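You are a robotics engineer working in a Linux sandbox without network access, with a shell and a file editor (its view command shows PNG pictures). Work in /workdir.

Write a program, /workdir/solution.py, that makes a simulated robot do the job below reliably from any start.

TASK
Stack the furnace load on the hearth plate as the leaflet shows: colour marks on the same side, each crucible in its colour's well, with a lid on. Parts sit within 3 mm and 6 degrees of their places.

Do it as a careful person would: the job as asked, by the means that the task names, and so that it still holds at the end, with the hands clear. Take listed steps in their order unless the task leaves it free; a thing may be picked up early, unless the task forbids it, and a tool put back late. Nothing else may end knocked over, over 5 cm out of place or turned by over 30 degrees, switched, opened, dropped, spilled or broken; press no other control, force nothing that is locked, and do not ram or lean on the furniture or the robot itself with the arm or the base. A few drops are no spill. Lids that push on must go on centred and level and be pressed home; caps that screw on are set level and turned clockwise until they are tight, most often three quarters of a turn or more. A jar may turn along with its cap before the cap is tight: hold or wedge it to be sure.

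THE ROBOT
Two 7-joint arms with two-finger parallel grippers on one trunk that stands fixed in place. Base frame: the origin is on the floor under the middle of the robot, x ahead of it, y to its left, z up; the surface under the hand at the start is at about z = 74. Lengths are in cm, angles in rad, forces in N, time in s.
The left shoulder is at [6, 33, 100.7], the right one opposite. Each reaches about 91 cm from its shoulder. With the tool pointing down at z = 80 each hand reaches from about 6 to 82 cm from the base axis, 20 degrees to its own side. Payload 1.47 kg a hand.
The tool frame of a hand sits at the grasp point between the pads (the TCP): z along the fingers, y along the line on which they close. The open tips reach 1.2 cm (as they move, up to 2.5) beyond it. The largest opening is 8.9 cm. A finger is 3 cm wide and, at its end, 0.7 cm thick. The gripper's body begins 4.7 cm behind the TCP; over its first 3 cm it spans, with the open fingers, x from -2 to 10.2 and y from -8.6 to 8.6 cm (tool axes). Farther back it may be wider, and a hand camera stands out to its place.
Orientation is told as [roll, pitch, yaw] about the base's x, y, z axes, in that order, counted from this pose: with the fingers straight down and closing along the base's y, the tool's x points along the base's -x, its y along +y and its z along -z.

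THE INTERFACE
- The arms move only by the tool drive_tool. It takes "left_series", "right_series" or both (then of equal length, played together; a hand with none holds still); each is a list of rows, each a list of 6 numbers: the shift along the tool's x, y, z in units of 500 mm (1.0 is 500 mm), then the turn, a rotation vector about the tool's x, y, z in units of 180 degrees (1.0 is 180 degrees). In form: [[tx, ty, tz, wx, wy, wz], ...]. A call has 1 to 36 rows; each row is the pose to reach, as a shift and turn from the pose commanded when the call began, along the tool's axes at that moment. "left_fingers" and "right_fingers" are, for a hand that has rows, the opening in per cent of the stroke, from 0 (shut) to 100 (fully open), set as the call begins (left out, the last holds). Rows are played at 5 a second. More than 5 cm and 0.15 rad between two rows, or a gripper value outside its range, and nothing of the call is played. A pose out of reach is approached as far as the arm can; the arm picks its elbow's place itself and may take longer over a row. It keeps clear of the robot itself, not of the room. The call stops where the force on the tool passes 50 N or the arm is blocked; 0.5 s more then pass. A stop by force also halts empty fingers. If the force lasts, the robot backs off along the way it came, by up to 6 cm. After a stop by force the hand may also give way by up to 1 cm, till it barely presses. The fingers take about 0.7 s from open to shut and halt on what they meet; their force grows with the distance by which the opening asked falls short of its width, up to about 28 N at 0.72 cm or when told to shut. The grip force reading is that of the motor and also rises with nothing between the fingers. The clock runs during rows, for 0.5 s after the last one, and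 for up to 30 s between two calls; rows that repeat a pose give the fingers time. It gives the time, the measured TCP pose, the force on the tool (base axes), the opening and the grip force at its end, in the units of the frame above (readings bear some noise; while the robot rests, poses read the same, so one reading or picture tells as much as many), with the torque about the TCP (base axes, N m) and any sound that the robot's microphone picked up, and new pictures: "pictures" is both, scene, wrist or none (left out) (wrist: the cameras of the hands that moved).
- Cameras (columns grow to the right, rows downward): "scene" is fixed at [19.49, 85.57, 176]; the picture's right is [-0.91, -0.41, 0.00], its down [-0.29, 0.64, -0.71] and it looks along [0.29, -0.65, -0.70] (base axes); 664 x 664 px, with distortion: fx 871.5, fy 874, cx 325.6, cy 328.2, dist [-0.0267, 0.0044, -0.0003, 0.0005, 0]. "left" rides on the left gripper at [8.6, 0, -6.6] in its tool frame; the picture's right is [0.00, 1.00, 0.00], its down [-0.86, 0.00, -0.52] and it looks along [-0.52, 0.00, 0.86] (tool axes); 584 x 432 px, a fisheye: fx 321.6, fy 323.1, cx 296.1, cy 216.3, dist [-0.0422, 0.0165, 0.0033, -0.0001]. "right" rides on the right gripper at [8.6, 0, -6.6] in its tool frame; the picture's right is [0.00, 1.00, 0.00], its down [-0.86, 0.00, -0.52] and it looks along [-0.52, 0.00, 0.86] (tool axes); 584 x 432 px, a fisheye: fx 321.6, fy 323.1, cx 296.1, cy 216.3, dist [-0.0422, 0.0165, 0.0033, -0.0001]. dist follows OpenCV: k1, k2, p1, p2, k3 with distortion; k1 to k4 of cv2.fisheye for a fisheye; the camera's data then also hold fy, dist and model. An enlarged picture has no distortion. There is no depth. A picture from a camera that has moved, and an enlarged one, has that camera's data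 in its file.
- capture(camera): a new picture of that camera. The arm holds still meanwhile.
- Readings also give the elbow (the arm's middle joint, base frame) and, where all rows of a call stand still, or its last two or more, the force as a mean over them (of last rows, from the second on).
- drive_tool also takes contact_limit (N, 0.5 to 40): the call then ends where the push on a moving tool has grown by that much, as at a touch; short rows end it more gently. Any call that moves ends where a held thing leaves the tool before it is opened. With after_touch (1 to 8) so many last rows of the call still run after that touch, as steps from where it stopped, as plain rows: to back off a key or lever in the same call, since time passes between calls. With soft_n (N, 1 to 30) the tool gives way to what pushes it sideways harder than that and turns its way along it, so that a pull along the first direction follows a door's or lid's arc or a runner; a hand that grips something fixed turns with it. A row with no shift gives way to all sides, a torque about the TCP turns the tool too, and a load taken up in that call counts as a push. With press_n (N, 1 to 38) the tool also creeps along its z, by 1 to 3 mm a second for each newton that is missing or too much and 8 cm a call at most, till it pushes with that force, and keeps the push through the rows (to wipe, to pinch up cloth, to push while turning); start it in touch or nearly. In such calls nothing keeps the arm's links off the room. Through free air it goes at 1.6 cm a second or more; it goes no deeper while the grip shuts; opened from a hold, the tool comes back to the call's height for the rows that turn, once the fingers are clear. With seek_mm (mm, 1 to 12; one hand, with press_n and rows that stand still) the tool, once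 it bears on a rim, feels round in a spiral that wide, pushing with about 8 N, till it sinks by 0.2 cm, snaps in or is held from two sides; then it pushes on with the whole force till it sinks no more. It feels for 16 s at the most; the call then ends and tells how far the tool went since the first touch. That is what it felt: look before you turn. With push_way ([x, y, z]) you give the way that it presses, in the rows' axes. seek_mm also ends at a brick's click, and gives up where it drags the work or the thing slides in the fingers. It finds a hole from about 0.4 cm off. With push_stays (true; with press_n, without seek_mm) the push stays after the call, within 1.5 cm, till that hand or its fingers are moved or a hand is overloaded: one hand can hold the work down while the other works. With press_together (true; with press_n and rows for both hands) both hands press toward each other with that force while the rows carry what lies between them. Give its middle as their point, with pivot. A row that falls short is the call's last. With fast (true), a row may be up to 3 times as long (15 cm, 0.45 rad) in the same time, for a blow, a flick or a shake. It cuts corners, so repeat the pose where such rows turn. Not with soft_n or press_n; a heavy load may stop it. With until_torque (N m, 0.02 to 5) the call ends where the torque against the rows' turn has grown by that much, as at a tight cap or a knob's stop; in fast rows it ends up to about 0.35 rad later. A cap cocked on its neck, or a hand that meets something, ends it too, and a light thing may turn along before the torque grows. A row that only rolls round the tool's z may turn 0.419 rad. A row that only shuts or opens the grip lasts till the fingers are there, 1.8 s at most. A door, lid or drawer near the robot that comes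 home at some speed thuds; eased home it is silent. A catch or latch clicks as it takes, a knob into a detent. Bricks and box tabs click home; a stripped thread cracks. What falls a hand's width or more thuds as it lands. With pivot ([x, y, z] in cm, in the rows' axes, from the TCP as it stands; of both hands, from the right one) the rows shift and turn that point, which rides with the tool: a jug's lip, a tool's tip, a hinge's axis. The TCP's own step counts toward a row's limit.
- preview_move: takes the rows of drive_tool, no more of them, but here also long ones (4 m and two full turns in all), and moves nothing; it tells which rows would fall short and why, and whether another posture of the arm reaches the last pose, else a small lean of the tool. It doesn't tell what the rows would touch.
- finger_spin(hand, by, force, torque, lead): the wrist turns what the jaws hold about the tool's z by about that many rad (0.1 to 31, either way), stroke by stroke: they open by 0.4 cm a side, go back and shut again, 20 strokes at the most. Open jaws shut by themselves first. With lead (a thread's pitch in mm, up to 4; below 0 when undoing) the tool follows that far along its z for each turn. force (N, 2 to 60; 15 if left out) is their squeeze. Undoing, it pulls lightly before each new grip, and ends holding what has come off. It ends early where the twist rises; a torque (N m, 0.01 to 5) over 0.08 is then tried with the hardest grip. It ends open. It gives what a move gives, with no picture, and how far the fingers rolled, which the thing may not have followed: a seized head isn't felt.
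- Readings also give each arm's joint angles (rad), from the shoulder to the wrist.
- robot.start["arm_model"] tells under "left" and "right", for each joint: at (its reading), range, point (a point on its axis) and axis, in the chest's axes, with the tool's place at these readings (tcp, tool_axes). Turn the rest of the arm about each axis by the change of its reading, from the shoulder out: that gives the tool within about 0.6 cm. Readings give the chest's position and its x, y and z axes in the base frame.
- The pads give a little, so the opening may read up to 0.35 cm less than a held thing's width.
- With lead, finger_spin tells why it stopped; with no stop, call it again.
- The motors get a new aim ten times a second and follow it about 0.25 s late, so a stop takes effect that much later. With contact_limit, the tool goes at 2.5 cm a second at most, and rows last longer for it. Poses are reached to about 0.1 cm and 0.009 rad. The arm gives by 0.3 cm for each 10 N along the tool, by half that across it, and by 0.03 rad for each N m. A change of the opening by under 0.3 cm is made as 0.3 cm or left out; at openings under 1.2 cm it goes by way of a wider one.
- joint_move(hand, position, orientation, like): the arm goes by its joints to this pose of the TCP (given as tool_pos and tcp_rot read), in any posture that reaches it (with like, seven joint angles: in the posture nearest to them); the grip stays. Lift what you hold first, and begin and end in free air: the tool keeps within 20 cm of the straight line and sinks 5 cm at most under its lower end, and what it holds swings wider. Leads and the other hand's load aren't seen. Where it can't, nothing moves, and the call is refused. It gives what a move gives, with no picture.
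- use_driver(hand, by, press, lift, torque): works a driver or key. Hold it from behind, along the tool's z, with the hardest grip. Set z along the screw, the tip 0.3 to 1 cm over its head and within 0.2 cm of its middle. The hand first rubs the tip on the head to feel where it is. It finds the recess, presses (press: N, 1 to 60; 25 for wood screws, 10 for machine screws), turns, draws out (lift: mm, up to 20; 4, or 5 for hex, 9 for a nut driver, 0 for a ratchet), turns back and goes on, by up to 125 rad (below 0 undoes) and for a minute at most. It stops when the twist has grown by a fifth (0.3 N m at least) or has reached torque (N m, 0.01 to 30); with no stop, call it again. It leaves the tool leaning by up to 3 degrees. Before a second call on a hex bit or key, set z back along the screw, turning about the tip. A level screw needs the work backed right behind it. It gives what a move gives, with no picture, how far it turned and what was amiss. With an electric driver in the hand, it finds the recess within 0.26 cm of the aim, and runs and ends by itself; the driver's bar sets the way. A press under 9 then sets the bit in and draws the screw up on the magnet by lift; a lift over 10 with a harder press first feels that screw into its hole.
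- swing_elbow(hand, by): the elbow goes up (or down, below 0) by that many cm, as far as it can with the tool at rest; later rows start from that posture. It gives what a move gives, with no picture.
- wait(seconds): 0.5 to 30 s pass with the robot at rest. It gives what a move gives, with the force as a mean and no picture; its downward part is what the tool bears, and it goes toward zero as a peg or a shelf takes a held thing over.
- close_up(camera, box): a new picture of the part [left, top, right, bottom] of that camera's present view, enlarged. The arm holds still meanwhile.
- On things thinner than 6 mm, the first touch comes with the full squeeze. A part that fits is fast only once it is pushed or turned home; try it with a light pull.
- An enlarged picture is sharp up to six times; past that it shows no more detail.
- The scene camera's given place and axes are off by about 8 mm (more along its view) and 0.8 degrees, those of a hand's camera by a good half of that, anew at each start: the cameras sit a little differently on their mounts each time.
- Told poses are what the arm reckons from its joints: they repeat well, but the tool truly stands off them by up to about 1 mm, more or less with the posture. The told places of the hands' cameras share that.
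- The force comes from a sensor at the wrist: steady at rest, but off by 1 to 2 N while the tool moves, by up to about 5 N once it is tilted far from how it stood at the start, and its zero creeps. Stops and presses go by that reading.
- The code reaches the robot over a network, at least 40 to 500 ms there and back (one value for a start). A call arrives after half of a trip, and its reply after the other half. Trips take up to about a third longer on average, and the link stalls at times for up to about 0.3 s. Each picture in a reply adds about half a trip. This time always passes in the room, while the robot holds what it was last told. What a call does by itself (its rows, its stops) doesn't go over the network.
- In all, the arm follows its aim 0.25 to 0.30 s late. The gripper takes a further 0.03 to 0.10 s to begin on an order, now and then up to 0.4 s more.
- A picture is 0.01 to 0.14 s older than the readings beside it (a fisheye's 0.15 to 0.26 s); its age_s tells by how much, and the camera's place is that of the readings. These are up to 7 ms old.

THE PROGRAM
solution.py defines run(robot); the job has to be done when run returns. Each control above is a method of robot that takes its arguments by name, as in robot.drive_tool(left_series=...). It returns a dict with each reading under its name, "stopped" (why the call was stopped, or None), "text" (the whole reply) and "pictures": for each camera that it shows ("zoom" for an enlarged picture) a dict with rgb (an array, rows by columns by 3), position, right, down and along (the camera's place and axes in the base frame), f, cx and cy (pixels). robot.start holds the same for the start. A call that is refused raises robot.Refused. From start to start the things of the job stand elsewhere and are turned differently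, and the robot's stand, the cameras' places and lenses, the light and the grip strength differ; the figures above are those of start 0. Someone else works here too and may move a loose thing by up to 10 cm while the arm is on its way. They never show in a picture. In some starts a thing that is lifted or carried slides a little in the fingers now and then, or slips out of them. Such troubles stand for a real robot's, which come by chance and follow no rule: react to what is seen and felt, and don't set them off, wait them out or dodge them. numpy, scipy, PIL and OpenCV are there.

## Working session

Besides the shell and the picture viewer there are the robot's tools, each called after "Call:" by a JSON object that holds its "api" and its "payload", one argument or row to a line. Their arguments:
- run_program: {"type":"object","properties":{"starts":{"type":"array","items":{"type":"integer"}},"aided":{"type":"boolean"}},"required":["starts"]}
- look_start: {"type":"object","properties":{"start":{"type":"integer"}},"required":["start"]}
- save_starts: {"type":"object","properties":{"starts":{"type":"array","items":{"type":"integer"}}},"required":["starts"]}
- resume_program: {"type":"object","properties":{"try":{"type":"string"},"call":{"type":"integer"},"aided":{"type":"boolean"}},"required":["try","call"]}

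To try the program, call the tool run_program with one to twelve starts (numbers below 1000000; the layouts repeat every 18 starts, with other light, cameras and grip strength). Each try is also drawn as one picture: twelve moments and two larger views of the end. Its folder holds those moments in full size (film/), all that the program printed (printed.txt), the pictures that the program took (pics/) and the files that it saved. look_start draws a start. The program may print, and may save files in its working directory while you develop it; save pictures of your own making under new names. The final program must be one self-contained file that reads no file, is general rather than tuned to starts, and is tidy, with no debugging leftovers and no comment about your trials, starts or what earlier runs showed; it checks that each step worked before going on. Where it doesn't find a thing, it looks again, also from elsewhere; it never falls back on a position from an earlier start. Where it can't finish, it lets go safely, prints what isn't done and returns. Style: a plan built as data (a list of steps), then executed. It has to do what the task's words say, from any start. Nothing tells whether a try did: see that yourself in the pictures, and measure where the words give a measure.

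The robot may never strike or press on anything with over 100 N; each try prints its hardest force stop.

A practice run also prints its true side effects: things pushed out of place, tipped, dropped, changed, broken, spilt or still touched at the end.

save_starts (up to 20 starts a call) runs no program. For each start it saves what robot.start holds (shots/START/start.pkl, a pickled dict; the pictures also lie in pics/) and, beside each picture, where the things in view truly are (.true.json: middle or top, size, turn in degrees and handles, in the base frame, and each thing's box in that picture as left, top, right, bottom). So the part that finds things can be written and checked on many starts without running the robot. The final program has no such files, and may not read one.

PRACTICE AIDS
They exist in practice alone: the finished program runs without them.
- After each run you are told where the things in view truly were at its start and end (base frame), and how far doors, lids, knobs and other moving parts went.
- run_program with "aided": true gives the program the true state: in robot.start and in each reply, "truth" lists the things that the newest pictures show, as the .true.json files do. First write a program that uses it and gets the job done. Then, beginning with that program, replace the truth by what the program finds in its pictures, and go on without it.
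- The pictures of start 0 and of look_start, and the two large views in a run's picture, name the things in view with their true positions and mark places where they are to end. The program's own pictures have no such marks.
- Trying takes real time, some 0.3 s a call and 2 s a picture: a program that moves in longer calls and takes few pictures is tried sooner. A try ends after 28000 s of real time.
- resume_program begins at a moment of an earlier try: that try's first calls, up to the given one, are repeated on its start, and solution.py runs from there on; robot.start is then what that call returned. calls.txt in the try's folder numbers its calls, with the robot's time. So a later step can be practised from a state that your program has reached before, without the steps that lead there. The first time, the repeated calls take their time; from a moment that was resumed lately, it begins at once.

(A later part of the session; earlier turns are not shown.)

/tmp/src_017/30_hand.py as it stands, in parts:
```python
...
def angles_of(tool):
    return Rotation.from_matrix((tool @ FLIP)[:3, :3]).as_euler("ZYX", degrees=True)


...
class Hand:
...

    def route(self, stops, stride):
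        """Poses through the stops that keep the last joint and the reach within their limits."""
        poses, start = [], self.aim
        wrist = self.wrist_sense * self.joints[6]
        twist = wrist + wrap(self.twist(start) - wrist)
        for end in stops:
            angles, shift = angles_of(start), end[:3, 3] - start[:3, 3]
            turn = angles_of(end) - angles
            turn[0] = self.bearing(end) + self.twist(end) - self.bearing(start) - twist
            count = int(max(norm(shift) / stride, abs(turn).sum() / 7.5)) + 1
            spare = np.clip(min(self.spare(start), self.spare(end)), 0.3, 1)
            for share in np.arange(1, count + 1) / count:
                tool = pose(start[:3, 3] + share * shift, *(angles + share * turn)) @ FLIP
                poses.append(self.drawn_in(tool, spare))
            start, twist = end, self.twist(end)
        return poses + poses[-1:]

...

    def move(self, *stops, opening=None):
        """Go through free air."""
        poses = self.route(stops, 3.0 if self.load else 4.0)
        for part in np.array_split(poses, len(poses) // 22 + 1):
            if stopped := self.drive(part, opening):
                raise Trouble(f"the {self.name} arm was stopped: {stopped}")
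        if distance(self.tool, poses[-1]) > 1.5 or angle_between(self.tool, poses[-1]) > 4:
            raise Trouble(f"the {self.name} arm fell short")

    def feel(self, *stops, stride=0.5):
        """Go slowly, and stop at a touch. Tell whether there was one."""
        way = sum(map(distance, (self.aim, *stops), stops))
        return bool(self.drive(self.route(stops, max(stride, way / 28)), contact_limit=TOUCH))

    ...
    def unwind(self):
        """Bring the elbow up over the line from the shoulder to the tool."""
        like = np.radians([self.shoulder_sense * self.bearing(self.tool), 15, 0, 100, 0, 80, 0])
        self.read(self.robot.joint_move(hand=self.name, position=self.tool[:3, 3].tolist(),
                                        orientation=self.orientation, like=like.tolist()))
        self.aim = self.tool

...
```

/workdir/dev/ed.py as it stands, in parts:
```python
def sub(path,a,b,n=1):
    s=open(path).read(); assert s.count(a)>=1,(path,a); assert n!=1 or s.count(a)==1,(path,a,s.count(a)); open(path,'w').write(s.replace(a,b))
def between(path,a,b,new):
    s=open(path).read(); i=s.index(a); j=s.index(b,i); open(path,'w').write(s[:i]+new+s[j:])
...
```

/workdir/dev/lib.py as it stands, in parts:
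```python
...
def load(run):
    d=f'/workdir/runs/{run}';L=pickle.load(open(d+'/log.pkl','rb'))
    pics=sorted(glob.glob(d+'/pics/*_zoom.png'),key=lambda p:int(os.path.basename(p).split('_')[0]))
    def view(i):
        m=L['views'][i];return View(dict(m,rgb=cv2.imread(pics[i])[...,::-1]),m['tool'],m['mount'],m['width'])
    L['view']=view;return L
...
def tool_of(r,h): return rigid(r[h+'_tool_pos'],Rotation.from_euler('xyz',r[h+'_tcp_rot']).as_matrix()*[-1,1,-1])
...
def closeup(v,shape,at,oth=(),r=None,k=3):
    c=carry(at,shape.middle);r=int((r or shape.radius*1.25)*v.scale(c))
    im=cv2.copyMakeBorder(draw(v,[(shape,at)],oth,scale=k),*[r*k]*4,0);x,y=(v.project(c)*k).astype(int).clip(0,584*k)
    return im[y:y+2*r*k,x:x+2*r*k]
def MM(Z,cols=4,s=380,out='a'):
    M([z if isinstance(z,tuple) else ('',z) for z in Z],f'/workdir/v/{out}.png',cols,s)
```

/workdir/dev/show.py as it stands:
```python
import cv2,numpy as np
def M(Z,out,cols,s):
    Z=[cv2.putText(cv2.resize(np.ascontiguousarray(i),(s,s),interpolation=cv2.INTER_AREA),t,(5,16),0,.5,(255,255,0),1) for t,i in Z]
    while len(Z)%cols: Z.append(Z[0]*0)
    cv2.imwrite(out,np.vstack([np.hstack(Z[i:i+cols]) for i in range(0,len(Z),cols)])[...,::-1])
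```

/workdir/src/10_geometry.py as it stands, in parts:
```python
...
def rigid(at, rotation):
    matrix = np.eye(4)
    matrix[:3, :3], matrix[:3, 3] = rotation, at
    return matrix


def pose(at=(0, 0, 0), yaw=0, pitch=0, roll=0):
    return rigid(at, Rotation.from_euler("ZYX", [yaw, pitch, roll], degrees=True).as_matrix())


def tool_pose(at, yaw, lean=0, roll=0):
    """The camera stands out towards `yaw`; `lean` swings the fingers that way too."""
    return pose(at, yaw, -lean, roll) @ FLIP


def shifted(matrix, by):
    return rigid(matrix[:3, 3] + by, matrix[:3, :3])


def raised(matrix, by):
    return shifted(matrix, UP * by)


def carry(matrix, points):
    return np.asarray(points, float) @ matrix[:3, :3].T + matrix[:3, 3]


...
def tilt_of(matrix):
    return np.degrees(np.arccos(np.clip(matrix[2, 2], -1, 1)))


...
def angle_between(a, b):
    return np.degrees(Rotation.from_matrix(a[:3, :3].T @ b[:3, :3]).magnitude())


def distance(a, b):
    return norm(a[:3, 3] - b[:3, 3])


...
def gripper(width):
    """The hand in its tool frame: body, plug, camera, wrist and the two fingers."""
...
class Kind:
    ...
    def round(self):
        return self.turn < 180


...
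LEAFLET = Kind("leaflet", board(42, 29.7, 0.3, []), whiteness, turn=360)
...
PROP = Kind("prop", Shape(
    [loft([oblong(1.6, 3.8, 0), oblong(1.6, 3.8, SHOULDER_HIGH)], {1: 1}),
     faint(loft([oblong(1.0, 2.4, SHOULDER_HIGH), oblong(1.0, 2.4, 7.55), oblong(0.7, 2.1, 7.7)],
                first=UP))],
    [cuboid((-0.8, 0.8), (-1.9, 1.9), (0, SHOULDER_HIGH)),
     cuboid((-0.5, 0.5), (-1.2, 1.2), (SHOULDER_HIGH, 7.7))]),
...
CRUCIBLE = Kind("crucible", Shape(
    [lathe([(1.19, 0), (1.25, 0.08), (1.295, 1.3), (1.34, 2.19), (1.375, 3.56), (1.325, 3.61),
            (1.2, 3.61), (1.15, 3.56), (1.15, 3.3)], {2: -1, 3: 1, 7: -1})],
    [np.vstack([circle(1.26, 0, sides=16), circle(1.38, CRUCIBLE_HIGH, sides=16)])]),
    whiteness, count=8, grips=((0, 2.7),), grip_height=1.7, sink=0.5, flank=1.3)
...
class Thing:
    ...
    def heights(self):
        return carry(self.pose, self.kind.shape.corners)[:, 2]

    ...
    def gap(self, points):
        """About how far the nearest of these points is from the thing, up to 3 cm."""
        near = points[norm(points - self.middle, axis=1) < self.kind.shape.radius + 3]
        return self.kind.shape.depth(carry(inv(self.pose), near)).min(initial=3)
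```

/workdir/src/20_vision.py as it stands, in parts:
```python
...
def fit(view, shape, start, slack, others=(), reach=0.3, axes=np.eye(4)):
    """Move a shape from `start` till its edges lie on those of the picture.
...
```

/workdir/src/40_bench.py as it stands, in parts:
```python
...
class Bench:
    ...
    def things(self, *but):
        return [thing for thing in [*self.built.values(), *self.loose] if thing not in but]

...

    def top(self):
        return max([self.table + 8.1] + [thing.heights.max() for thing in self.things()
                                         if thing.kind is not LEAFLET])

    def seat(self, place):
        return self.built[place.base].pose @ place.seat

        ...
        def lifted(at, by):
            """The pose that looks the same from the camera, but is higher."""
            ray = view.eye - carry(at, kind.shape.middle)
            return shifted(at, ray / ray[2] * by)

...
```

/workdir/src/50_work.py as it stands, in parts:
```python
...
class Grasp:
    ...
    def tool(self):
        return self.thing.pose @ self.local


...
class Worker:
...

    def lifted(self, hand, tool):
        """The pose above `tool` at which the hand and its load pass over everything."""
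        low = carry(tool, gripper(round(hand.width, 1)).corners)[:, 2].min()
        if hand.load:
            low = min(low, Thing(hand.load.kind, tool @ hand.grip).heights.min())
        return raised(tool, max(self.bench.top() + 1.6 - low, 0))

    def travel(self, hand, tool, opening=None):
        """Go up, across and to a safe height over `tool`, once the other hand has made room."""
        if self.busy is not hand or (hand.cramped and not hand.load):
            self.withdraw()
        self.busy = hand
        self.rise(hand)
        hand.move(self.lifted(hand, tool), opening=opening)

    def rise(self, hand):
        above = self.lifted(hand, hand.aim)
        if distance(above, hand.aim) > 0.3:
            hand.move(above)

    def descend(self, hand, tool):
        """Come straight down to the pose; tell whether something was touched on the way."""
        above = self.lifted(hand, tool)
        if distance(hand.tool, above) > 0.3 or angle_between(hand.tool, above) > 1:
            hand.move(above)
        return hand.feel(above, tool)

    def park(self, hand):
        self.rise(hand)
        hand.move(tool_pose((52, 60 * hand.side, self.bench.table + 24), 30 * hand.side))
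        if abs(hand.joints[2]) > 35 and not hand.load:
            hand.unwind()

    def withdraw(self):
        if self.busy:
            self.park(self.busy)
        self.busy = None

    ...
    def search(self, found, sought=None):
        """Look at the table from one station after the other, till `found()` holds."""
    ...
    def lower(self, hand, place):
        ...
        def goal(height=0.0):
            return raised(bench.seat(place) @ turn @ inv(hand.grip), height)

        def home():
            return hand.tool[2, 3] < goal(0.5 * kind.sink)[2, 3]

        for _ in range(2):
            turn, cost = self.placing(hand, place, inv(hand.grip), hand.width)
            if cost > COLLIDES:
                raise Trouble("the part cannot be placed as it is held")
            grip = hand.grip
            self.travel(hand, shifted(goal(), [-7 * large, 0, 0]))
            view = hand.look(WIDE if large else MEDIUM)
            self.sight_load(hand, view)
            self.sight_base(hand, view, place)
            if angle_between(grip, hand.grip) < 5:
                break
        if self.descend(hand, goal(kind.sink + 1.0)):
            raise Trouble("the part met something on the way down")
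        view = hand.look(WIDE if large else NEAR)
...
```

```bash
cd /workdir && python - <<'E'
import sys; sys.path.insert(0,'dev')
from lib import *
L=load('019_start1')
prop=Thing(PROP,pose((57.42,4.24,75.25),85.5))
last={}
for i,(n,k,r) in enumerate(L['calls'],1):
    if n=='drive_tool' and 74<i<136:
        h='left' if 'left_series' in k else 'right'
        T0=last[h];out=[]
        for row in k[h+'_series']:
            T=T0@rigid(np.array(row[:3])*50,Rotation.from_rotvec(np.array(row[3:])*np.pi).as_matrix())
            g=prop.gap(carry(T,gripper(round(r[h+'_gripper_width'],1)).skin))
            if 100<=i<=103:
                if i==100 and not out: grip=inv(T0)@pose((75.12,21.95,76.19),-57.3,84.1,-175.1)
                g=min(g,prop.gap(carry(T@grip,PROP.shape.skin)))
            out.append(g)
        print(i,h,r['time'],r[h+'_tool_pos'],angles_of(tool_of(r,h)).round(),round(min(out),2),r[h+'_elbow'])
    for h in('left','right'):
        if h+'_tool_pos' in r: last[h]=tool_of(r,h)
for i in (23,24,25,26,27,28,29,30,31,32,33,34,35,36,37):
    v=L['view'](i)
    fs=[fit(v,PROP.shape,prop.pose@pose(pitch=p),(.3,.3,.15,5,8,3)) for p in (-12,-6,0,4)]
    f=max(fs,key=lambda f:f.support)
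    m=inv(prop.pose)@f.pose
    if f.share:print(i,round(f.support,2),round(f.share,2),m[:3,3],Rotation.from_matrix(m[:3,:3]).as_euler('ZYX',degrees=True))
E
```

```text
75 right 238.3 [57.43, 4.17, 87.28] [-5. -1.  0.] 0.33 [24.41, -21.39, 121.08]
77 right 241.3 [53.49, 4.12, 95.94] [ -0. -31.   0.] 3.0 [14.28, -25.3, 128.19]
79 right 260.4 [46.1, -14.09, 95.92] [  0. -31.   0.] 3.0 [2.39, -36.31, 130.08]
81 right 279.5 [51.98, -60.04, 98.09] [-30.   0.  -0.] 3.0 [18.81, -33.7, 127.52]
83 left 284.8 [58.14, 44.04, 95.98] [  0. -31.  -0.] 3.0 [9.49, 33.49, 130.3]
85 left 308.7 [52.03, 60.03, 98.09] [30.  0. -0.] 3.0 [15.61, 38.6, 128.3]
86 right 311.8 [58.12, -45.91, 95.91] [  0. -31.   0.] 3.0 [9.89, -33.91, 130.22]
88 right 334.3 [52.03, -59.94, 98.04] [-30.  -0.   0.] 3.0 [15.61, -38.52, 128.31]
89 left 338.1 [62.12, 13.95, 95.94] [  0. -31.  -0.] 3.0 [15.2, 31.2, 129.0]
91 left 355.8 [71.9, 28.58, 86.36] [-60. -60.   0.] 3.0 [22.4, 57.8, 102.21]
93 left 359.9 [71.87, 28.54, 86.88] [-60. -60.   0.] 3.0 [22.41, 57.79, 102.5]
94 left 361.6 [71.75, 28.41, 86.85] [-64. -66.   2.] 3.0 [21.91, 58.09, 99.5]
96 left 369.0 [71.7, 28.31, 77.91] [-64. -66.   2.] 3.0 [22.41, 57.19, 95.1]
98 left 371.8 [71.71, 28.34, 77.61] [-64. -66.   2.] 3.0 [22.4, 57.19, 94.89]
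99 left 373.6 [71.74, 28.39, 77.66] [-65. -66.   3.] 3.0 [22.39, 57.19, 94.8]
100 left 375.8 [71.71, 28.36, 87.49] [-64. -66.   3.] 3.0 [21.91, 58.2, 100.19]
101 left 380.8 [44.33, -8.6, 91.66] [-95.  30.  -0.] -0.38 [26.2, 17.31, 115.9]
102 left 386.3 [44.34, -8.62, 82.16] [-95.  30.  -0.] 3.0 [28.1, 17.49, 113.12]
103 left 388.7 [44.37, -8.59, 81.25] [-95.  30.  -0.] 3.0 [28.31, 17.41, 112.79]
104 left 390.9 [44.36, -8.59, 81.25] [-95.  30.  -0.] 3.0 [28.31, 17.41, 112.79]
105 left 392.6 [44.34, -8.63, 86.23] [-95.  30.  -0.] 3.0 [27.29, 17.5, 114.71]
106 left 394.3 [44.35, -8.57, 87.17] [-95.  30.  -0.] 3.0 [27.11, 17.58, 115.0]
107 left 397.7 [48.3, 27.35, 92.81] [-30.  14.  -0.] 3.0 [14.2, 35.31, 129.21]
108 left 400.9 [51.91, 60.03, 97.98] [30.  0.  0.] 3.0 [13.7, 42.1, 127.99]
110 right 406.9 [44.52, -6.4, 85.68] [-5.  0.  0.] 3.0 [15.01, -29.51, 128.9]
112 right 409.9 [44.55, -6.56, 86.96] [-10.   0.   0.] 3.0 [14.19, -29.58, 129.12]
113 right 413.6 [44.63, -6.57, 81.81] [-10.   0.   0.] 3.0 [17.3, -29.19, 128.0]
115 right 416.0 [44.58, -6.43, 81.01] [-10.   0.  -0.] 3.0 [17.91, -28.98, 127.72]
116 right 417.8 [44.58, -6.44, 81.02] [-10.   0.  -0.] 3.0 [17.91, -28.98, 127.72]
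117 right 419.9 [44.48, -6.47, 91.5] [-10.  -0.  -0.] 3.0 [11.99, -29.79, 129.7]
118 right 422.4 [55.66, -18.93, 91.41] [-5.  0. -0.] 3.0 [17.19, -31.81, 128.2]
120 right 427.9 [55.46, -18.91, 83.87] [-5. -1.  0.] 3.0 [20.11, -32.29, 126.91]
122 right 430.2 [55.47, -18.92, 83.32] [-5. -1.  0.] 3.0 [20.41, -32.31, 126.71]
123 right 433.0 [55.49, -18.86, 82.22] [-5. -1.  1.] 3.0 [20.92, -32.31, 126.39]
124 right 434.8 [55.49, -18.86, 82.22] [-5. -1.  1.] 3.0 [20.92, -32.31, 126.39]
125 right 436.5 [55.52, -18.87, 87.22] [-5. -1.  1.] 3.0 [18.6, -32.19, 127.7]
127 right 441.8 [52.04, -60.07, 98.1] [-30.  -0.   0.] 3.0 [15.51, -38.6, 128.29]
128 left 445.0 [64.95, 31.84, 86.81] [-0.  0. -0.] 3.0 [24.61, 35.62, 123.81]
130 left 455.9 [64.99, 31.86, 77.89] [-0.  0. -0.] 3.0 [27.69, 36.29, 120.8]
132 left 458.5 [65.01, 31.89, 77.19] [-1. -0.  0.] 3.0 [27.9, 36.2, 120.59]
133 left 460.6 [65.01, 31.88, 77.2] [-1. -0.  0.] 3.0 [27.9, 36.2, 120.59]
134 left 462.8 [64.96, 31.84, 87.21] [-1. -0.  0.] 3.0 [24.5, 35.71, 123.88]
135 left 466.8 [52.97, -7.0, 87.2] [-34.  -0.   0.] 1.68 [25.41, 23.89, 121.41]
23 1.0 1.0 [ 0.022 -0.036  0.011] [-0.079 -0.713 -0.024]
24 0.93 1.0 [-0.087  0.07   0.036] [ 0.142 -0.086  0.03 ]
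27 0.98 0.46 [-0.239 -0.062  0.052] [-0.431  1.273  0.46 ]
```

```bash
cd /workdir && grep -v "sight_load\|measure" runs/019_start2/out.txt | cut -c1-220 | awk '/STEP shelf/{f=1} f' | head -30; grep -n "INJECT\|!!" runs/019_start2/out.txt runs/019_start3/out.txt | head -20; python - <<'E'
import sys; sys.path.insert(0,'dev')
from lib import *
L=load('019_start2')
print([(i,v['who']) for i,v in enumerate(L['views'])][76:100])
E
```

```text
 678.4 == STEP shelf
 678.4   grasp left True [71.46 2.03 75.69|-90.0 -0.0 0.0] tool [-90. -10.   0.] w 5.4 cost 3.0
 697.0   c278 left {'contact_limit': 4} [71.32, 2.33, 77.88] w 6.27 F [0.3, -0.1, -0.5]  
 699.4   c280 left {'contact_limit': 4} [71.37, 2.39, 77.08] w 6.27 F [0.2, -0.1, -0.3]  
 701.1   c281 left {'left_fingers': 0.0} [71.37, 2.39, 77.11] w 5.41 F [0.0, -0.1, -0.2]  
 709.2   v80 refresh gone black(58.6,22.9,t0) new lid(58.7,24.8,t0)
 709.2 !! put the part slipped out of the fingers
 709.2 == STEP shelf
 715.3   v81 refresh gone lid(58.7,24.8,t0) new black(58.7,23.2,t0)
 731.7   unwind left [  7.  15. -43. 100.  11.  69.  -8.]
 733.8    -> [-30.  12.  -0. 100.   0.  68.  -1.] [51.99 60.07 98.20|30.0 0.0 -0.1]
 749.4   v84 refresh gone pink(59.3,29.5,t0) black(58.8,23.0,t0) new black(58.6,22.5,t0) pink(59.1,29.0,t0)
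 775.4   v86 refresh gone black(58.6,22.5,t0) new black(58.6,23.0,t0)
 799.9   v88 refresh gone black(58.6,23.0,t0) new black(58.9,22.7,t0)
 821.7   v90 refresh gone black(58.9,22.7,t0) new black(58.7,23.0,t0)
 846.0 !! put the part was not found
 846.0 == STEP shelf
 867.3   v94 refresh gone black(58.6,22.8,t0) new black(58.8,23.1,t0)
 895.4   v96 refresh gone pink(59.3,29.6,t0) black(58.8,23.1,t0) new black(58.6,22.5,t0) pink(59.2,29.0,t0)
 922.3   v98 refresh gone black(58.6,22.5,t0) new black(58.6,23.0,t0)
 934.8   v99 refresh gone orange(64.5,-25.2,t0) new orange(64.5,-25.6,t0)
 946.6   v100 refresh gone black(58.6,23.0,t0) new black(58.9,22.7,t0)
 963.9   v101 refresh gone purple(58.2,-26.1,t0) new purple(58.5,-25.8,t0)
 973.4   v102 refresh gone black(58.9,22.7,t0) new black(58.7,23.0,t0)
 984.4   unwind right [-73.  17.  48. 100. -13.  70.   9.]
 986.4    -> [-31.  12.   1. 100.  -0.  69.  -0.] [52.03 -59.96 98.23|-29.9 0.1 0.1]
1003.2 !! put the part was not found
1003.2 == STEP shelf
1023.5   v106 refresh gone black(58.6,22.8,t0) new black(58.8,23.1,t0)
1051.5   v108 refresh gone black(58.8,23.1,t0) new black(58.6,22.6,t0)
runs/019_start2/out.txt:39: 146.9 !! INJECT topple prop None [64.24 35.82 79.85|21.7 0.0 -50.0]
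runs/019_start2/out.txt:43: 167.3 !! put injected
runs/019_start2/out.txt:77: 250.0 !! set aside
runs/019_start2/out.txt:344: 709.2 !! put the part slipped out of the fingers
runs/019_start2/out.txt:353: 846.0 !! put the part was not found
runs/019_start2/out.txt:364:1003.2 !! put the part was not found
runs/019_start2/out.txt:373:1158.9 !! put the part was not found
runs/019_start2/out.txt:383:1314.4 !! put the part was not found
runs/019_start2/out.txt:392:1476.9 !! put the part was not found
runs/019_start2/out.txt:400:1629.0 !! put the part was not found
runs/019_start2/out.txt:410:1783.3 !! put the part was not found
runs/019_start2/out.txt:411:1783.3 !! GIVE UP Traceback (most recent call last):
runs/019_start3/out.txt:43: 128.9 !! INJECT topple prop None [68.86 -37.78 79.82|-0.0 0.0 50.0]
runs/019_start3/out.txt:47: 144.9 !! put injected
runs/019_start3/out.txt:79: 213.4 !! set aside
runs/019_start3/out.txt:205: 409.6 !! put the fingers met something on the way down
runs/019_start3/out.txt:333: 575.7 !! confirm lid of the red crucible
[(76, 'look_at'), (77, 'look_at'), (78, 'approach'), (79, 'pick'), (80, 'look_at'), (81, 'look_at'), (82, 'look_at'), (83, 'look_at'), (84, 'look_at'), (85, 'look_at'), (86, 'look_at'), (87, 'look_at'), (88, 'look_at'), (89, 'look_at'), (90, 'look_at'), (91, 'look_at'), (92, 'look_at'), (93, 'look_at'), (94, 'look_at'), (95, 'look_at'), (96, 'look_at'), (97, 'look_at'), (98, 'look_at'), (99, 'look_at')]
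```

```bash
cd /workdir && python - <<'E'
import sys; sys.path.insert(0,'dev')
from lib import *
L=load('019_start2')
MM([(str(i),L['view'](i).image.clip(0,255).astype(np.uint8)) for i in (79,80,81,82,85,87)],3,500)
for i in range(280,287):
    n,k,r=L['calls'][i-1]
    print(i,n,len(k.get('left_series',[])),{a:b for a,b in k.items() if 'series' not in a},r.get('time'),r.get('left_tool_pos'),r.get('left_gripper_width'),r.get('stopped'),r.get('left_contact_force'))
E
grep -h "slipped" runs/01[4-9]*/printed.txt; for d in runs/01[4-9]*; do grep -B3 "slipped" $d/out.txt | grep "c[0-9]* \|slipped" | cut -c1-260; done
```

```text
280 drive_tool 3 {'contact_limit': 4} 699.4 [71.37, 2.39, 77.08] 6.27 None [0.2, -0.1, -0.3]
281 drive_tool 3 {'left_fingers': 0.0} 701.1 [71.37, 2.39, 77.11] 5.41 None [0.0, -0.1, -0.2]
282 drive_tool 5 {} 703.1 [71.38, 2.31, 87.26] 5.41 None [0.2, -0.1, -3.5]
283 drive_tool 8 {} 705.0 [58.35, 3.72, 87.14] 0.0 stopped in row 5 (left hand): the held thing left the tool; the commanded pose is now the measured one [0.3, 0.0, -0.6]
284 drive_tool 16 {'left_fingers': 100.0} 709.2 [54.42, 3.73, 96.07] 8.9 None [0.2, -0.5, -0.7]
285 close_up 0 {'camera': 'left', 'box': [72, 30, 520, 362]} None None None None None
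286 drive_tool 2 {'left_fingers': 100.0} 715.3 [50.5, 3.7, 96.05] 8.9 None [0.3, -0.2, -0.5]
second prop: the part slipped out of the fingers
shelf: the part slipped out of the fingers
blue crucible: the part slipped out of the fingers
shelf: the part slipped out of the fingers
shelf: the part slipped out of the fingers
shelf: the part slipped out of the fingers
 141.4   c64 left {'left_fingers': 0.0} [71.95, 31.74, 81.44] w 1.59 F [-0.4, -0.1, 0.1]  
 143.0   c65 left {} [71.94, 31.69, 91.05] w 0.0 F [-0.3, 0.0, -0.5] stopped in row 4 (left hand): the held thing left the tool; the commanded pose is now the measured one 
 145.2 !! put the part slipped out of the fingers
 553.5   c273 left {'left_fingers': 0.0} [70.06, 7.27, 76.86] w 5.4 F [0.4, -0.7, 0.5]  
 555.1   c274 left {} [70.07, 7.26, 87.04] w 1.12 F [0.6, -0.4, 0.4] stopped in row 5 (left hand): the held thing left the tool; the commanded pose is now the measured one 
 559.3 !! put the part slipped out of the fingers
 353.9   c162 right {'right_fingers': 0.0} [57.07, -25.83, 78.67] w 2.66 F [-0.1, -0.3, 0.4]  
 355.3   c163 right {} [57.08, -25.8, 88.83] w 0.0 F [0.5, -0.3, 0.1] stopped in row 5 (right hand): the held thing left the tool; the commanded pose is now the measured one 
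 357.3 !! put the part slipped out of the fingers
 498.7   c250 right {'right_fingers': 0.0} [71.49, -3.31, 77.09] w 5.4 F [0.2, -0.1, -0.2]  
 500.5   c251 right {} [71.5, -3.29, 87.44] w 0.0 F [-0.5, -0.3, -0.3] stopped in row 5 (right hand): the held thing left the tool; the commanded pose is now the measured one 
 504.4 !! put the part slipped out of the fingers
 509.2   c248 left {'left_fingers': 0.0} [76.51, 3.39, 77.26] w 5.4 F [-0.2, -0.9, 1.4]  
 510.7   c249 left {} [76.51, 3.43, 86.33] w 0.0 F [-1.2, -0.3, 1.1] stopped in row 4 (left hand): the held thing left the tool; the commanded pose is now the measured one 
 515.4 !! put the part slipped out of the fingers
 701.1   c281 left {'left_fingers': 0.0} [71.37, 2.39, 77.11] w 5.41 F [0.0, -0.1, -0.2]  
 705.0   c283 left {} [58.35, 3.72, 87.14] w 0.0 F [0.3, 0.0, -0.6] stopped in row 5 (left hand): the held thing left the tool; the commanded pose is now the measured one 
 709.2 !! put the part slipped out of the fingersgrep: runs/018_start18/out.txt: No such file or directory
```

View /workdir/v/a.png

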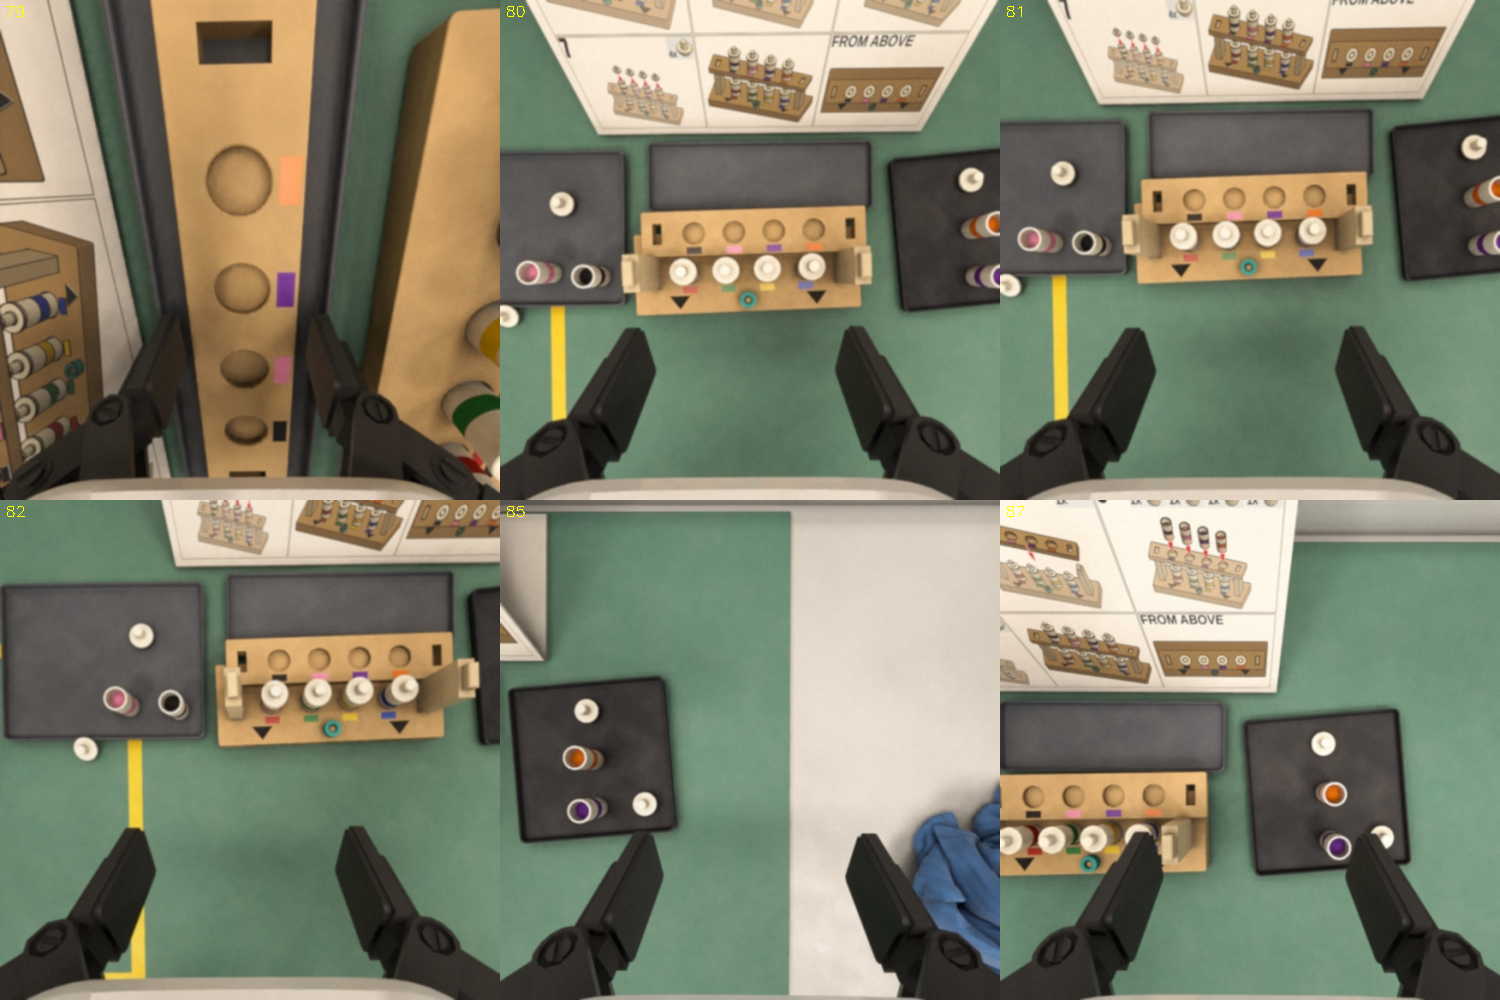

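```bash
cd /workdir && cat dev/slides.py; for r in 014 015 016 017 019; do python dev/slides.py $r; done; ls runs | tail -50 | tr '\n' ' '
```

```text
import re,sys,glob
for f in sorted(sum([glob.glob(f'/workdir/runs/{p}*/out.txt') for p in sys.argv[1:]],[])):
    z=None;o=[]
    for l in open(f):
        if 'STEP' in l: name=l.split('STEP')[1].strip();z=None
        m=re.search(r'sight_load (\w+) .* d \[(.*?)\] tool \[(.*?)\]',l)
        if m and z is None: z=float(m[3].split()[2])+float(m[2].split()[2])
        m=re.search(r'grip \[\S+ \S+ (\S+)\|',l)
        if m:
            if abs(float(m[1])-z)>.18:o.append(f'{name}:{float(m[1])-z:.2f}')
            z=float(m[1])
    print(f.split('/')[3],o)
014_start1 []
015_start10 ['first prop:0.19', 'shelf:0.64']
015_start11 ['shelf:0.35']
015_start13 []
015_start14 []
015_start15 ['green crucible:-0.30', 'lid of the orange crucible:-0.24']
015_start17 ['lid of the pink crucible:0.27']
015_start4 ['lid of the purple crucible:0.26']
015_start5 ['lid of the green crucible:0.32']
015_start6 ['lid of the pink crucible:0.26']
015_start7 []
015_start8 []
015_start9 ['lid of the yellow crucible:0.27', 'shelf:0.55']
016_start10 ['black crucible:0.75']
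016_start17 []
017_start18 []
017_start20 ['first prop:0.73', 'blue crucible:-0.35']
017_start21 ['blue crucible:0.36', 'black crucible:0.51']
017_start27 []
017_start28 ['red crucible:0.49', 'blue crucible:-0.30', 'pink crucible:-0.23']
017_start30 []
017_start34 []
017_start35 []
019_start0 []
019_start1 ['yellow crucible:0.46']
019_start2 []
019_start3 []
007_start2 008_start0 008_start13 008_start16 008_start3 008_start7 009_start0 009_start2 010_start0 010_start12 010_start2 010_start3 011_start1 011_start10 011_start11 011_start12 011_start17 011_start4 011_start5 011_start8 012_start12 013_start12 014_start1 015_start10 015_start11 015_start13 015_start14 015_start15 015_start17 015_start4 015_start5 015_start6 015_start7 015_start8 015_start9 016_start10 016_start17 017_start18 017_start20 017_start21 017_start27 017_start28 017_start30 017_start34 017_start35 018_start18 019_start0 019_start1 019_start2 019_start3 
```

```bash
cd /workdir && sed -n 196,212p runs/019_start3/out.txt | cut -c1-200; sed -n 326,338p runs/019_start3/out.txt | cut -c1-200; cat dev/ed.py; cat > /tmp/e.py <<'E'
import sys; sys.path.insert(0,'dev')
from ed import *
sub(H,'''    def route(self, stops, stride):''','''    def lifted(self, tool, level):
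        """The pose, or one above it at which the hand and its load stay above that level."""
        low = carry(tool, gripper(round(self.width, 1)).corners)[:, 2].min()
        if self.load:
            low = min(low, Thing(self.load.kind, tool @ self.grip).heights.min())
        return raised(tool, max(level - low, 0))

    def route(self, stops, stride):''')
between(H,'''    def move(self, *stops, opening=None):''','''        for part in np.array_split''','''    def move(self, tool, level=0, opening=None):
        """Go through free air, all the way above that level."""
        poses = [self.lifted(at, level) for at in self.route([tool], 3.0 if self.load else 4.0)]
''')
between(B,'''    def top(self):''','''    def seat(self''','''    def safe_level(self):
        """The height above which nothing is in the way."""
        return 1.6 + max([self.table + 8.1] + [thing.heights.max() for thing in self.things()
                                               if thing.kind is not LEAFLET])

''')
between(W,'''    def lifted(self, hand, tool):''','''    def withdraw(self):''','''    def travel(self, hand, tool, opening=None):
        """Go up, across and to a safe height over `tool`, once the other hand has made room."""
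        if self.busy is not hand or (hand.cramped and not hand.load):
            self.withdraw()
        self.busy = hand
        self.cross(hand, tool, opening)

    def cross(self, hand, tool, opening=None):
        level = self.bench.safe_level()
        if distance(above := hand.lifted(hand.aim, level), hand.aim) > 0.3:
            hand.move(above)
        hand.move(hand.lifted(tool, level), level, opening)

    def descend(self, hand, tool):
        """Come straight down to the pose; tell whether something was touched on the way."""
        above = hand.lifted(tool, self.bench.safe_level())
        if distance(hand.tool, above) > 0.3 or angle_between(hand.tool, above) > 1:
            self.cross(hand, tool)
        return hand.feel(above, tool)

    def park(self, hand):
        self.cross(hand, tool_pose((52, 60 * hand.side, self.bench.table + 24), 30 * hand.side))
        if abs(hand.joints[2]) > 35 and not hand.load:
            hand.unwind()

''')
sub(W,'''            self.travel(hand, shifted(goal(), [-7 * large, 0, 0]))''','''            short = np.copysign(7 * large, hand.tool[0, 3] - goal()[0, 3])
            self.travel(hand, shifted(goal(), [short, 0, 0]))''')
E
python /tmp/e.py && grep -n "\.top()\|\.rise\|self.lifted" src/*.py
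```

```text
 388.4     grip [0.02 -0.02 4.10|0.1 -0.3 0.1]
 388.4     v47 sight_base plate [56.53 -2.01 76.18|71.5 0.0 -0.0] d [-0.03 -0.1  -0.05] tool [-2.07 -1.29  5.15] s0.79 sh0.28
 392.2   c174 right {'contact_limit': 4} [57.36, 0.26, 79.76] w 2.73 F [0.1, 0.0, 0.7] TOUCH 
 392.2   SHORT yellow crucible [ 0.04  0.03 -0.02]
 393.6   c175 right {'right_fingers': 39.662921348314605} [57.36, 0.26, 79.76] w 3.61 F [0.2, 0.0, 0.4]  
 394.9   SITS yellow crucible True [0.09 -0.04 0.04|29.9 -0.1 -0.1] s0.97 sh0.85
 394.9 == STEP blue crucible
 394.9   grasp right True [56.30 -22.62 74.39|0.2 6.1 5.6] tool [-16. -13.   4.] w 2.7 cost 3.9
 409.6   c182 right {'contact_limit': 4} [56.1, -22.9, 80.81] w 3.87 F [0.2, 0.1, 1.4] TOUCH 
 409.6 !! put the fingers met something on the way down
 409.6 == STEP blue crucible
 409.6   grasp right True [55.97 -22.41 74.53|0.7 11.4 9.3] tool [-45.  -5.  -2.] w 2.7 cost 6.1
 414.6   v50 refresh gone blue(56.0,-22.4,t15) new blue(57.6,-25.9,t0)
 414.6   grasp right True [57.64 -25.89 74.48|-3.4 -0.0 -0.0] tool [72. -0. -0.] w 2.7 cost 4.7
 431.5   c188 right {'contact_limit': 4} [57.53, -25.95, 79.49] w 3.87 F [0.0, 0.1, 0.1]  
 431.5     v52 measure crucible [57.58 -25.94 74.58|-3.3 -0.0 -0.0] d [-0.    0.04 -0.03] tool [0.   0.03 4.91] s0.96 sh1.00
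 431.5     v52 measure crucible [57.57 -25.96 74.56|-4.5 -0.0 -0.0] d [0.08 0.35 0.35] tool [-0.02  0.03  4.93] s0.97 sh1.00
 568.0   c266 left {'left_fingers': 22.134831460674157} [58.86, 4.92, 82.14] w 1.96 F [-0.1, 0.0, -0.2]  
 569.2   SITS lid of the blue crucible True [-0.03 0.01 -0.02|165.0 -0.9 -0.4] s0.96 sh1.00
 569.2 == SURVEY
 575.7   SITS first prop True [-0.04 -0.06 0.02|-0.8 0.1 0.0] s0.96 sh0.38
 575.7   SITS second prop True [0.05 0.06 0.03|-179.2 0.2 -0.7] s0.94 sh0.76
 575.7   SITS firing ring True [0.05 -0.06 -0.01|-105.1 0.3 0.7] s0.93 sh0.90
 575.7   SITS lid of the red crucible False [0.19 -0.23 -0.01|-45.0 -0.1 -0.3] s0.99 sh1.00
 575.7 !! confirm lid of the red crucible
 583.9   SITS lid of the red crucible False [0.23 -0.29 -0.05|-45.1 -1.3 -1.2] s1.00 sh1.00
 587.1   SITS lid of the red crucible True [0.14 -0.23 -0.16|-45.0 0.5 -0.1] s0.99 sh0.97
 587.1   SITS lid of the green crucible True [0.24 -0.12 -0.01|-15.0 -1.3 -0.3] s1.00 sh1.00
 587.1   SITS lid of the yellow crucible True [-0.01 -0.22 -0.02|-150.2 -0.5 -0.3] s1.00 sh1.00
 587.1   SITS lid of the blue crucible True [-0.21 -0.05 -0.01|165.1 -0.7 -1.1] s1.00 sh1.00
def sub(path,a,b,n=1):
    s=open(path).read(); assert s.count(a)>=1,(path,a); assert n!=1 or s.count(a)==1,(path,a,s.count(a)); open(path,'w').write(s.replace(a,b))
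def between(path,a,b,new):
    s=open(path).read(); i=s.index(a); j=s.index(b,i); open(path,'w').write(s[:i]+new+s[j:])
G,V,H,B,W=['/workdir/src/'+n for n in('10_geometry.py','20_vision.py','30_hand.py','40_bench.py','50_work.py')]
src/30_hand.py:113:        poses = [self.lifted(at, level) for at in self.route([tool], 3.0 if self.load else 4.0)]
```

```bash
cd /workdir && python - <<'E'
import sys; sys.path.insert(0,'dev')
from lib import *
L=load('019_start3')
Z=[]
for f in L['fits']:
    if f['kind']=='crucible' and norm(f['pose'][:2,3]-[56.5,-23])<1.6 and f['view']<=50:
        print(f['view'],f['slack'][3],f['who'][:3],f['start'][:3,3],round(tilt_of(f['start'])),'->',f['pose'][:3,3],round(tilt_of(f['pose'])),round(f['support'],2),round(f['share'],2)) if f['view']>=49 or f['support']>.8 else 0
for i in (49,50):
    v=L['view'](i); Z.append((str(i),v.image.clip(0,255).astype(np.uint8)))
    Z.append((str(i),closeup(v,CRUCIBLE.shape,pose((56.7,-23,74.6)),r=4)))
MM(Z,4,380)
import re
rows=[]
for f in glob.glob('runs/01[5-9]*/out.txt'):
    sv=False
    for l in open(f):
        if '== ' in l: sv='SURVEY' in l
        m=re.search(r'SITS (.*) (True|False|None) \[(.*)\|(.*)\] s(\S+)',l)
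        if m and m[2]!='None':
            p=np.array(m[3].split(),float);a=np.array(m[4].split(),float)
            rows.append((sv,norm(p[:2]),abs(p[2]),norm(a[1:]),float(m[5]),m[1],f))
for sv in (False,True):
    R=np.array([r[1:5] for r in rows if r[0]==sv and '019_start1' not in r[6]])
    print(sv,len(R));print(np.percentile(R,[0,1,50,90,99,100],axis=0))
E
```

```text
11 0.01 ['measure', 'recognise', 'discover'] [ 56.763 -23.157  74.611] 0 -> [ 56.753 -23.087  74.597] 0 0.97 1.0
11 0.01 ['measure', 'recognise', 'discover'] [ 56.721 -23.466  74.211] 0 -> [ 56.717 -23.339  74.264] 0 0.96 1.0
11 10 ['measure', 'recognise', 'discover'] [ 56.75  -23.25   74.491] 0 -> [ 56.738 -23.149  74.519] 0 0.96 1.0
11 10 ['measure', 'recognise', 'discover'] [ 56.753 -23.087  74.597] 0 -> [ 56.744 -23.109  74.577] 0 0.96 1.0
13 0.01 ['measure', 'recognise', 'refresh'] [ 56.754 -23.09   74.611] 0 -> [ 56.699 -23.014  74.607] 0 0.87 1.0
13 0.01 ['measure', 'recognise', 'refresh'] [ 56.712 -23.008  74.211] 0 -> [ 56.651 -22.933  74.233] 0 0.89 1.0
13 10 ['measure', 'recognise', 'refresh'] [ 56.753 -23.087  74.597] 0 -> [ 56.719 -23.037  74.556] 1 0.87 1.0
13 10 ['measure', 'recognise', 'refresh'] [ 56.651 -22.933  74.233] 0 -> [ 56.285 -22.6    74.277] 8 0.99 1.0
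49 0.01 ['measure', 'recognise', 'refresh'] [ 56.368 -22.648  74.611] 0 -> [ 56.362 -22.726  74.62 ] 0 0.44 1.0
49 0.01 ['measure', 'recognise', 'refresh'] [ 56.24  -22.605  74.211] 0 -> [ 56.358 -22.73   74.156] 0 0.46 1.0
49 10 ['measure', 'recognise', 'refresh'] [ 56.298 -22.624  74.392] 8 -> [ 55.922 -22.396  74.365] 15 0.79 1.0
49 10 ['measure', 'recognise', 'refresh'] [ 56.358 -22.73   74.156] 0 -> [ 55.936 -22.373  74.282] 14 0.77 1.0
50 0.01 ['measure', 'recognise', 'refresh'] [ 56.004 -22.438  74.611] 0 -> [ 55.694 -22.345  74.615] 0 0.16 1.0
50 0.01 ['measure', 'recognise', 'refresh'] [ 55.864 -22.321  74.211] 0 -> [ 55.989 -22.192  74.206] 0 0.13 1.0
50 10 ['measure', 'recognise', 'refresh'] [ 55.975 -22.413  74.528] 15 -> [ 56.064 -22.576  74.553] 13 0.25 1.0
50 10 ['measure', 'recognise', 'refresh'] [ 55.694 -22.345  74.615] 0 -> [ 55.826 -22.393  74.649] 6 0.17 1.0
False 465
[[0.    0.    0.    0.77 ]
 [0.01  0.    0.    0.8  ]
 [0.071 0.05  0.283 0.96 ]
 [0.117 0.11  1.315 0.99 ]
 [0.173 0.174 1.821 1.   ]
 [0.202 0.21  2.062 1.   ]]
True 259
[[0.    0.    0.1   0.85 ]
 [0.01  0.    0.124 0.86 ]
 [0.103 0.02  1.063 1.   ]
 [0.221 0.07  2.015 1.   ]
 [0.304 0.13  3.922 1.   ]
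 [0.37  0.19  4.264 1.   ]]
```

View /workdir/v/a.png

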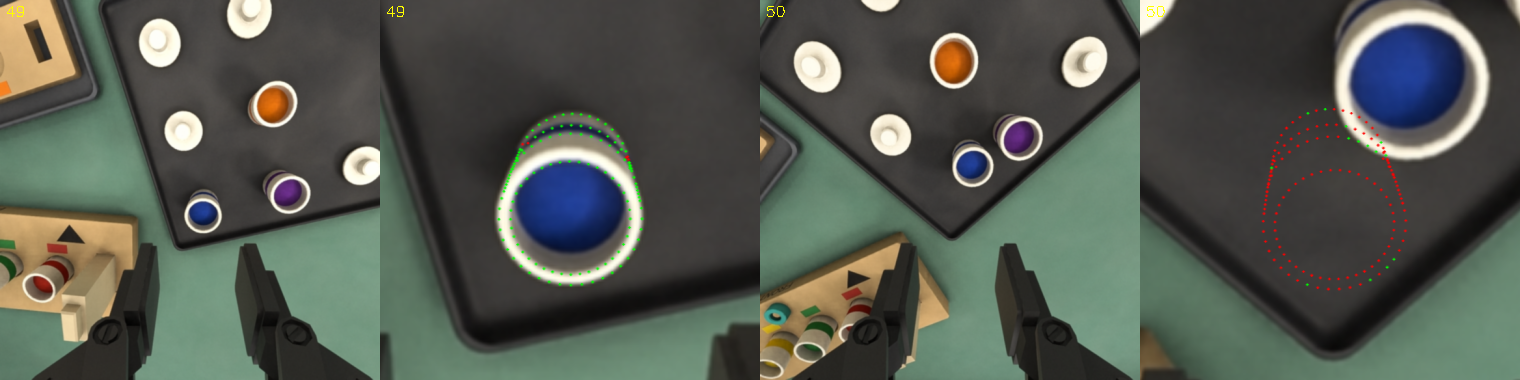

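```bash
cd /workdir && cat > dev/t42.py <<'E'
import sys; sys.path.insert(0,'dev')
from lib import *
from collections import defaultdict
out=defaultdict(list)
for d in sorted(glob.glob('runs/01[5679]*')):
    L=pickle.load(open(d+'/log.pkl','rb'))
    F=[f for f in L['fits'] if f['who'][0]=='measure' and f['kind']!='leaflet']
    i=0
    while i<len(F):
        j=i
        while j<len(F) and F[j]['slack'][3]<1 and j<i+2: j+=1
        k=j
        while k<len(F) and F[k]['slack'][3]>1: k+=1
        if k==i: k+=1
        if k>j>i:
            a=max(F[i:j],key=lambda f:f['support']);b=max(F[j:k],key=lambda f:f['support'])
            if tilt_of(inv(a['pose'])@b['pose'])>5 and b['support']>a['support']+.03 and b['support']>.72 and b['share']>.55:
                who=L['views'][a['view']]['who']
                if who!='look_at' or 'refresh' in a['who'][:3]: out[who].append(f"{d[5:]} v{a['view']} {a['kind']} {a['pose'][:2,3].round(1)} {a['support']:.2f}>{b['support']:.2f} t{tilt_of(b['pose']):.0f}")
        i=k
for w in out:
    print(w,len(out[w]))
    for l in out[w][:45 if w!='look_at' else 0]: print('  ',l)
E
python dev/t42.py
```

```text
approach 331
   015_start10 v14 lid [ 58.1 -40.6] 0.76>0.87 t6
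   015_start10 v22 lid [57.6 38.4] 0.53>0.73 t7
   015_start10 v27 lid [53.4 28.8] 0.76>1.00 t18
   015_start10 v27 lid [52.8 51. ] 0.72>0.77 t10
   015_start10 v66 lid [53.5 29.1] 0.72>0.89 t15
   015_start10 v71 lid [53.7 28.9] 0.85>1.00 t18
   015_start10 v88 lid [53.7 28.9] 0.73>0.88 t16
   015_start10 v115 lid [53.7 29. ] 0.87>1.00 t16
   015_start10 v121 lid [55.4 50.6] 0.68>0.74 t5
   015_start10 v121 lid [54.  55.4] 0.70>0.82 t5
   015_start10 v121 lid [49.7 55. ] 0.75>0.81 t6
   015_start10 v121 lid [54.7 48.7] 0.65>0.80 t12
   015_start10 v121 lid [62.9 49.3] 0.68>0.78 t8
   015_start11 v14 lid [63.  21.9] 0.58>0.72 t7
   015_start11 v14 lid [62.4 25.7] 0.71>0.76 t6
   015_start11 v24 lid [67.1 45.5] 0.72>0.78 t9
   015_start11 v24 lid [58.8 44.8] 0.68>0.79 t10
   015_start13 v14 lid [65.6 19. ] 0.69>0.79 t12
   015_start13 v24 lid [67.2 40.2] 0.79>0.86 t10
   015_start13 v24 lid [58.4 39.5] 0.71>0.74 t6
   015_start13 v29 lid [62.6 24. ] 0.70>0.78 t6
   015_start13 v29 lid [62.1 17.1] 0.76>0.81 t6
   015_start13 v34 lid [58.7 11.8] 0.81>1.00 t13
   015_start13 v42 lid [ 76.6 -29.1] 0.69>0.77 t12
   015_start13 v42 lid [ 60.6 -36.2] 0.69>0.77 t8
   015_start13 v53 lid [58.7 12. ] 0.79>1.00 t16
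   015_start13 v113 lid [63.5  4. ] 0.67>0.76 t9
   015_start14 v14 lid [66.5 26.4] 0.66>0.76 t5
   015_start14 v19 lid [ 56.9 -16.2] 0.70>0.81 t14
   015_start14 v19 lid [ 73.2 -17.9] 0.71>0.79 t9
   015_start14 v24 lid [62.4 59.9] 0.69>0.78 t11
   015_start14 v29 lid [53.3 26. ] 0.82>1.00 t16
   015_start14 v34 lid [52.3 55.5] 0.66>0.72 t7
   015_start14 v44 lid [ 57.1 -12.8] 0.70>0.76 t7
   015_start14 v44 lid [ 57.  -17.3] 0.68>0.79 t15
   015_start14 v49 lid [53.7 26.3] 0.84>1.00 t15
   015_start14 v54 lid [ 56.5 -25.6] 0.76>0.84 t6
   015_start14 v64 lid [ 63.9 -28.7] 0.72>0.77 t8
   015_start14 v71 lid [65.4 21.2] 0.62>0.73 t8
   015_start14 v86 lid [ 56.7 -15.1] 0.71>0.78 t6
   015_start14 v86 lid [ 56.5 -23. ] 0.59>0.76 t5
   015_start14 v101 lid [65.8 13.1] 0.71>0.79 t16
   015_start15 v24 lid [51.1 43.5] 0.82>0.86 t13
   015_start15 v96 lid [56.1 36.9] 0.66>0.74 t5
   015_start17 v14 lid [58.8 33.8] 0.81>0.87 t15
look_at 139
pick 12
   015_start10 v116 lid [53.7 29. ] 0.76>0.99 t14
   015_start13 v54 lid [58.8 11.9] 0.66>1.00 t14
   015_start14 v50 lid [53.7 26.3] 0.82>0.94 t14
   015_start17 v168 lid [58.8 33.8] 0.76>0.96 t14
   015_start4 v50 lid [53.7 22.2] 0.77>0.97 t14
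   016_start10 v113 lid [53.7 29. ] 0.81>0.99 t14
   016_start17 v104 lid [58.8 33.8] 0.82>1.00 t15
   017_start18 v54 lid [53.9 14.4] 0.77>0.96 t14
   017_start20 v106 lid [53.8 34.9] 0.80>0.99 t14
   017_start28 v113 lid [53.8 28.8] 0.72>0.96 t14
   017_start34 v50 lid [53.8 16.1] 0.72>1.00 t14
   017_start35 v107 lid [58.8 33.8] 0.78>0.96 t14
```

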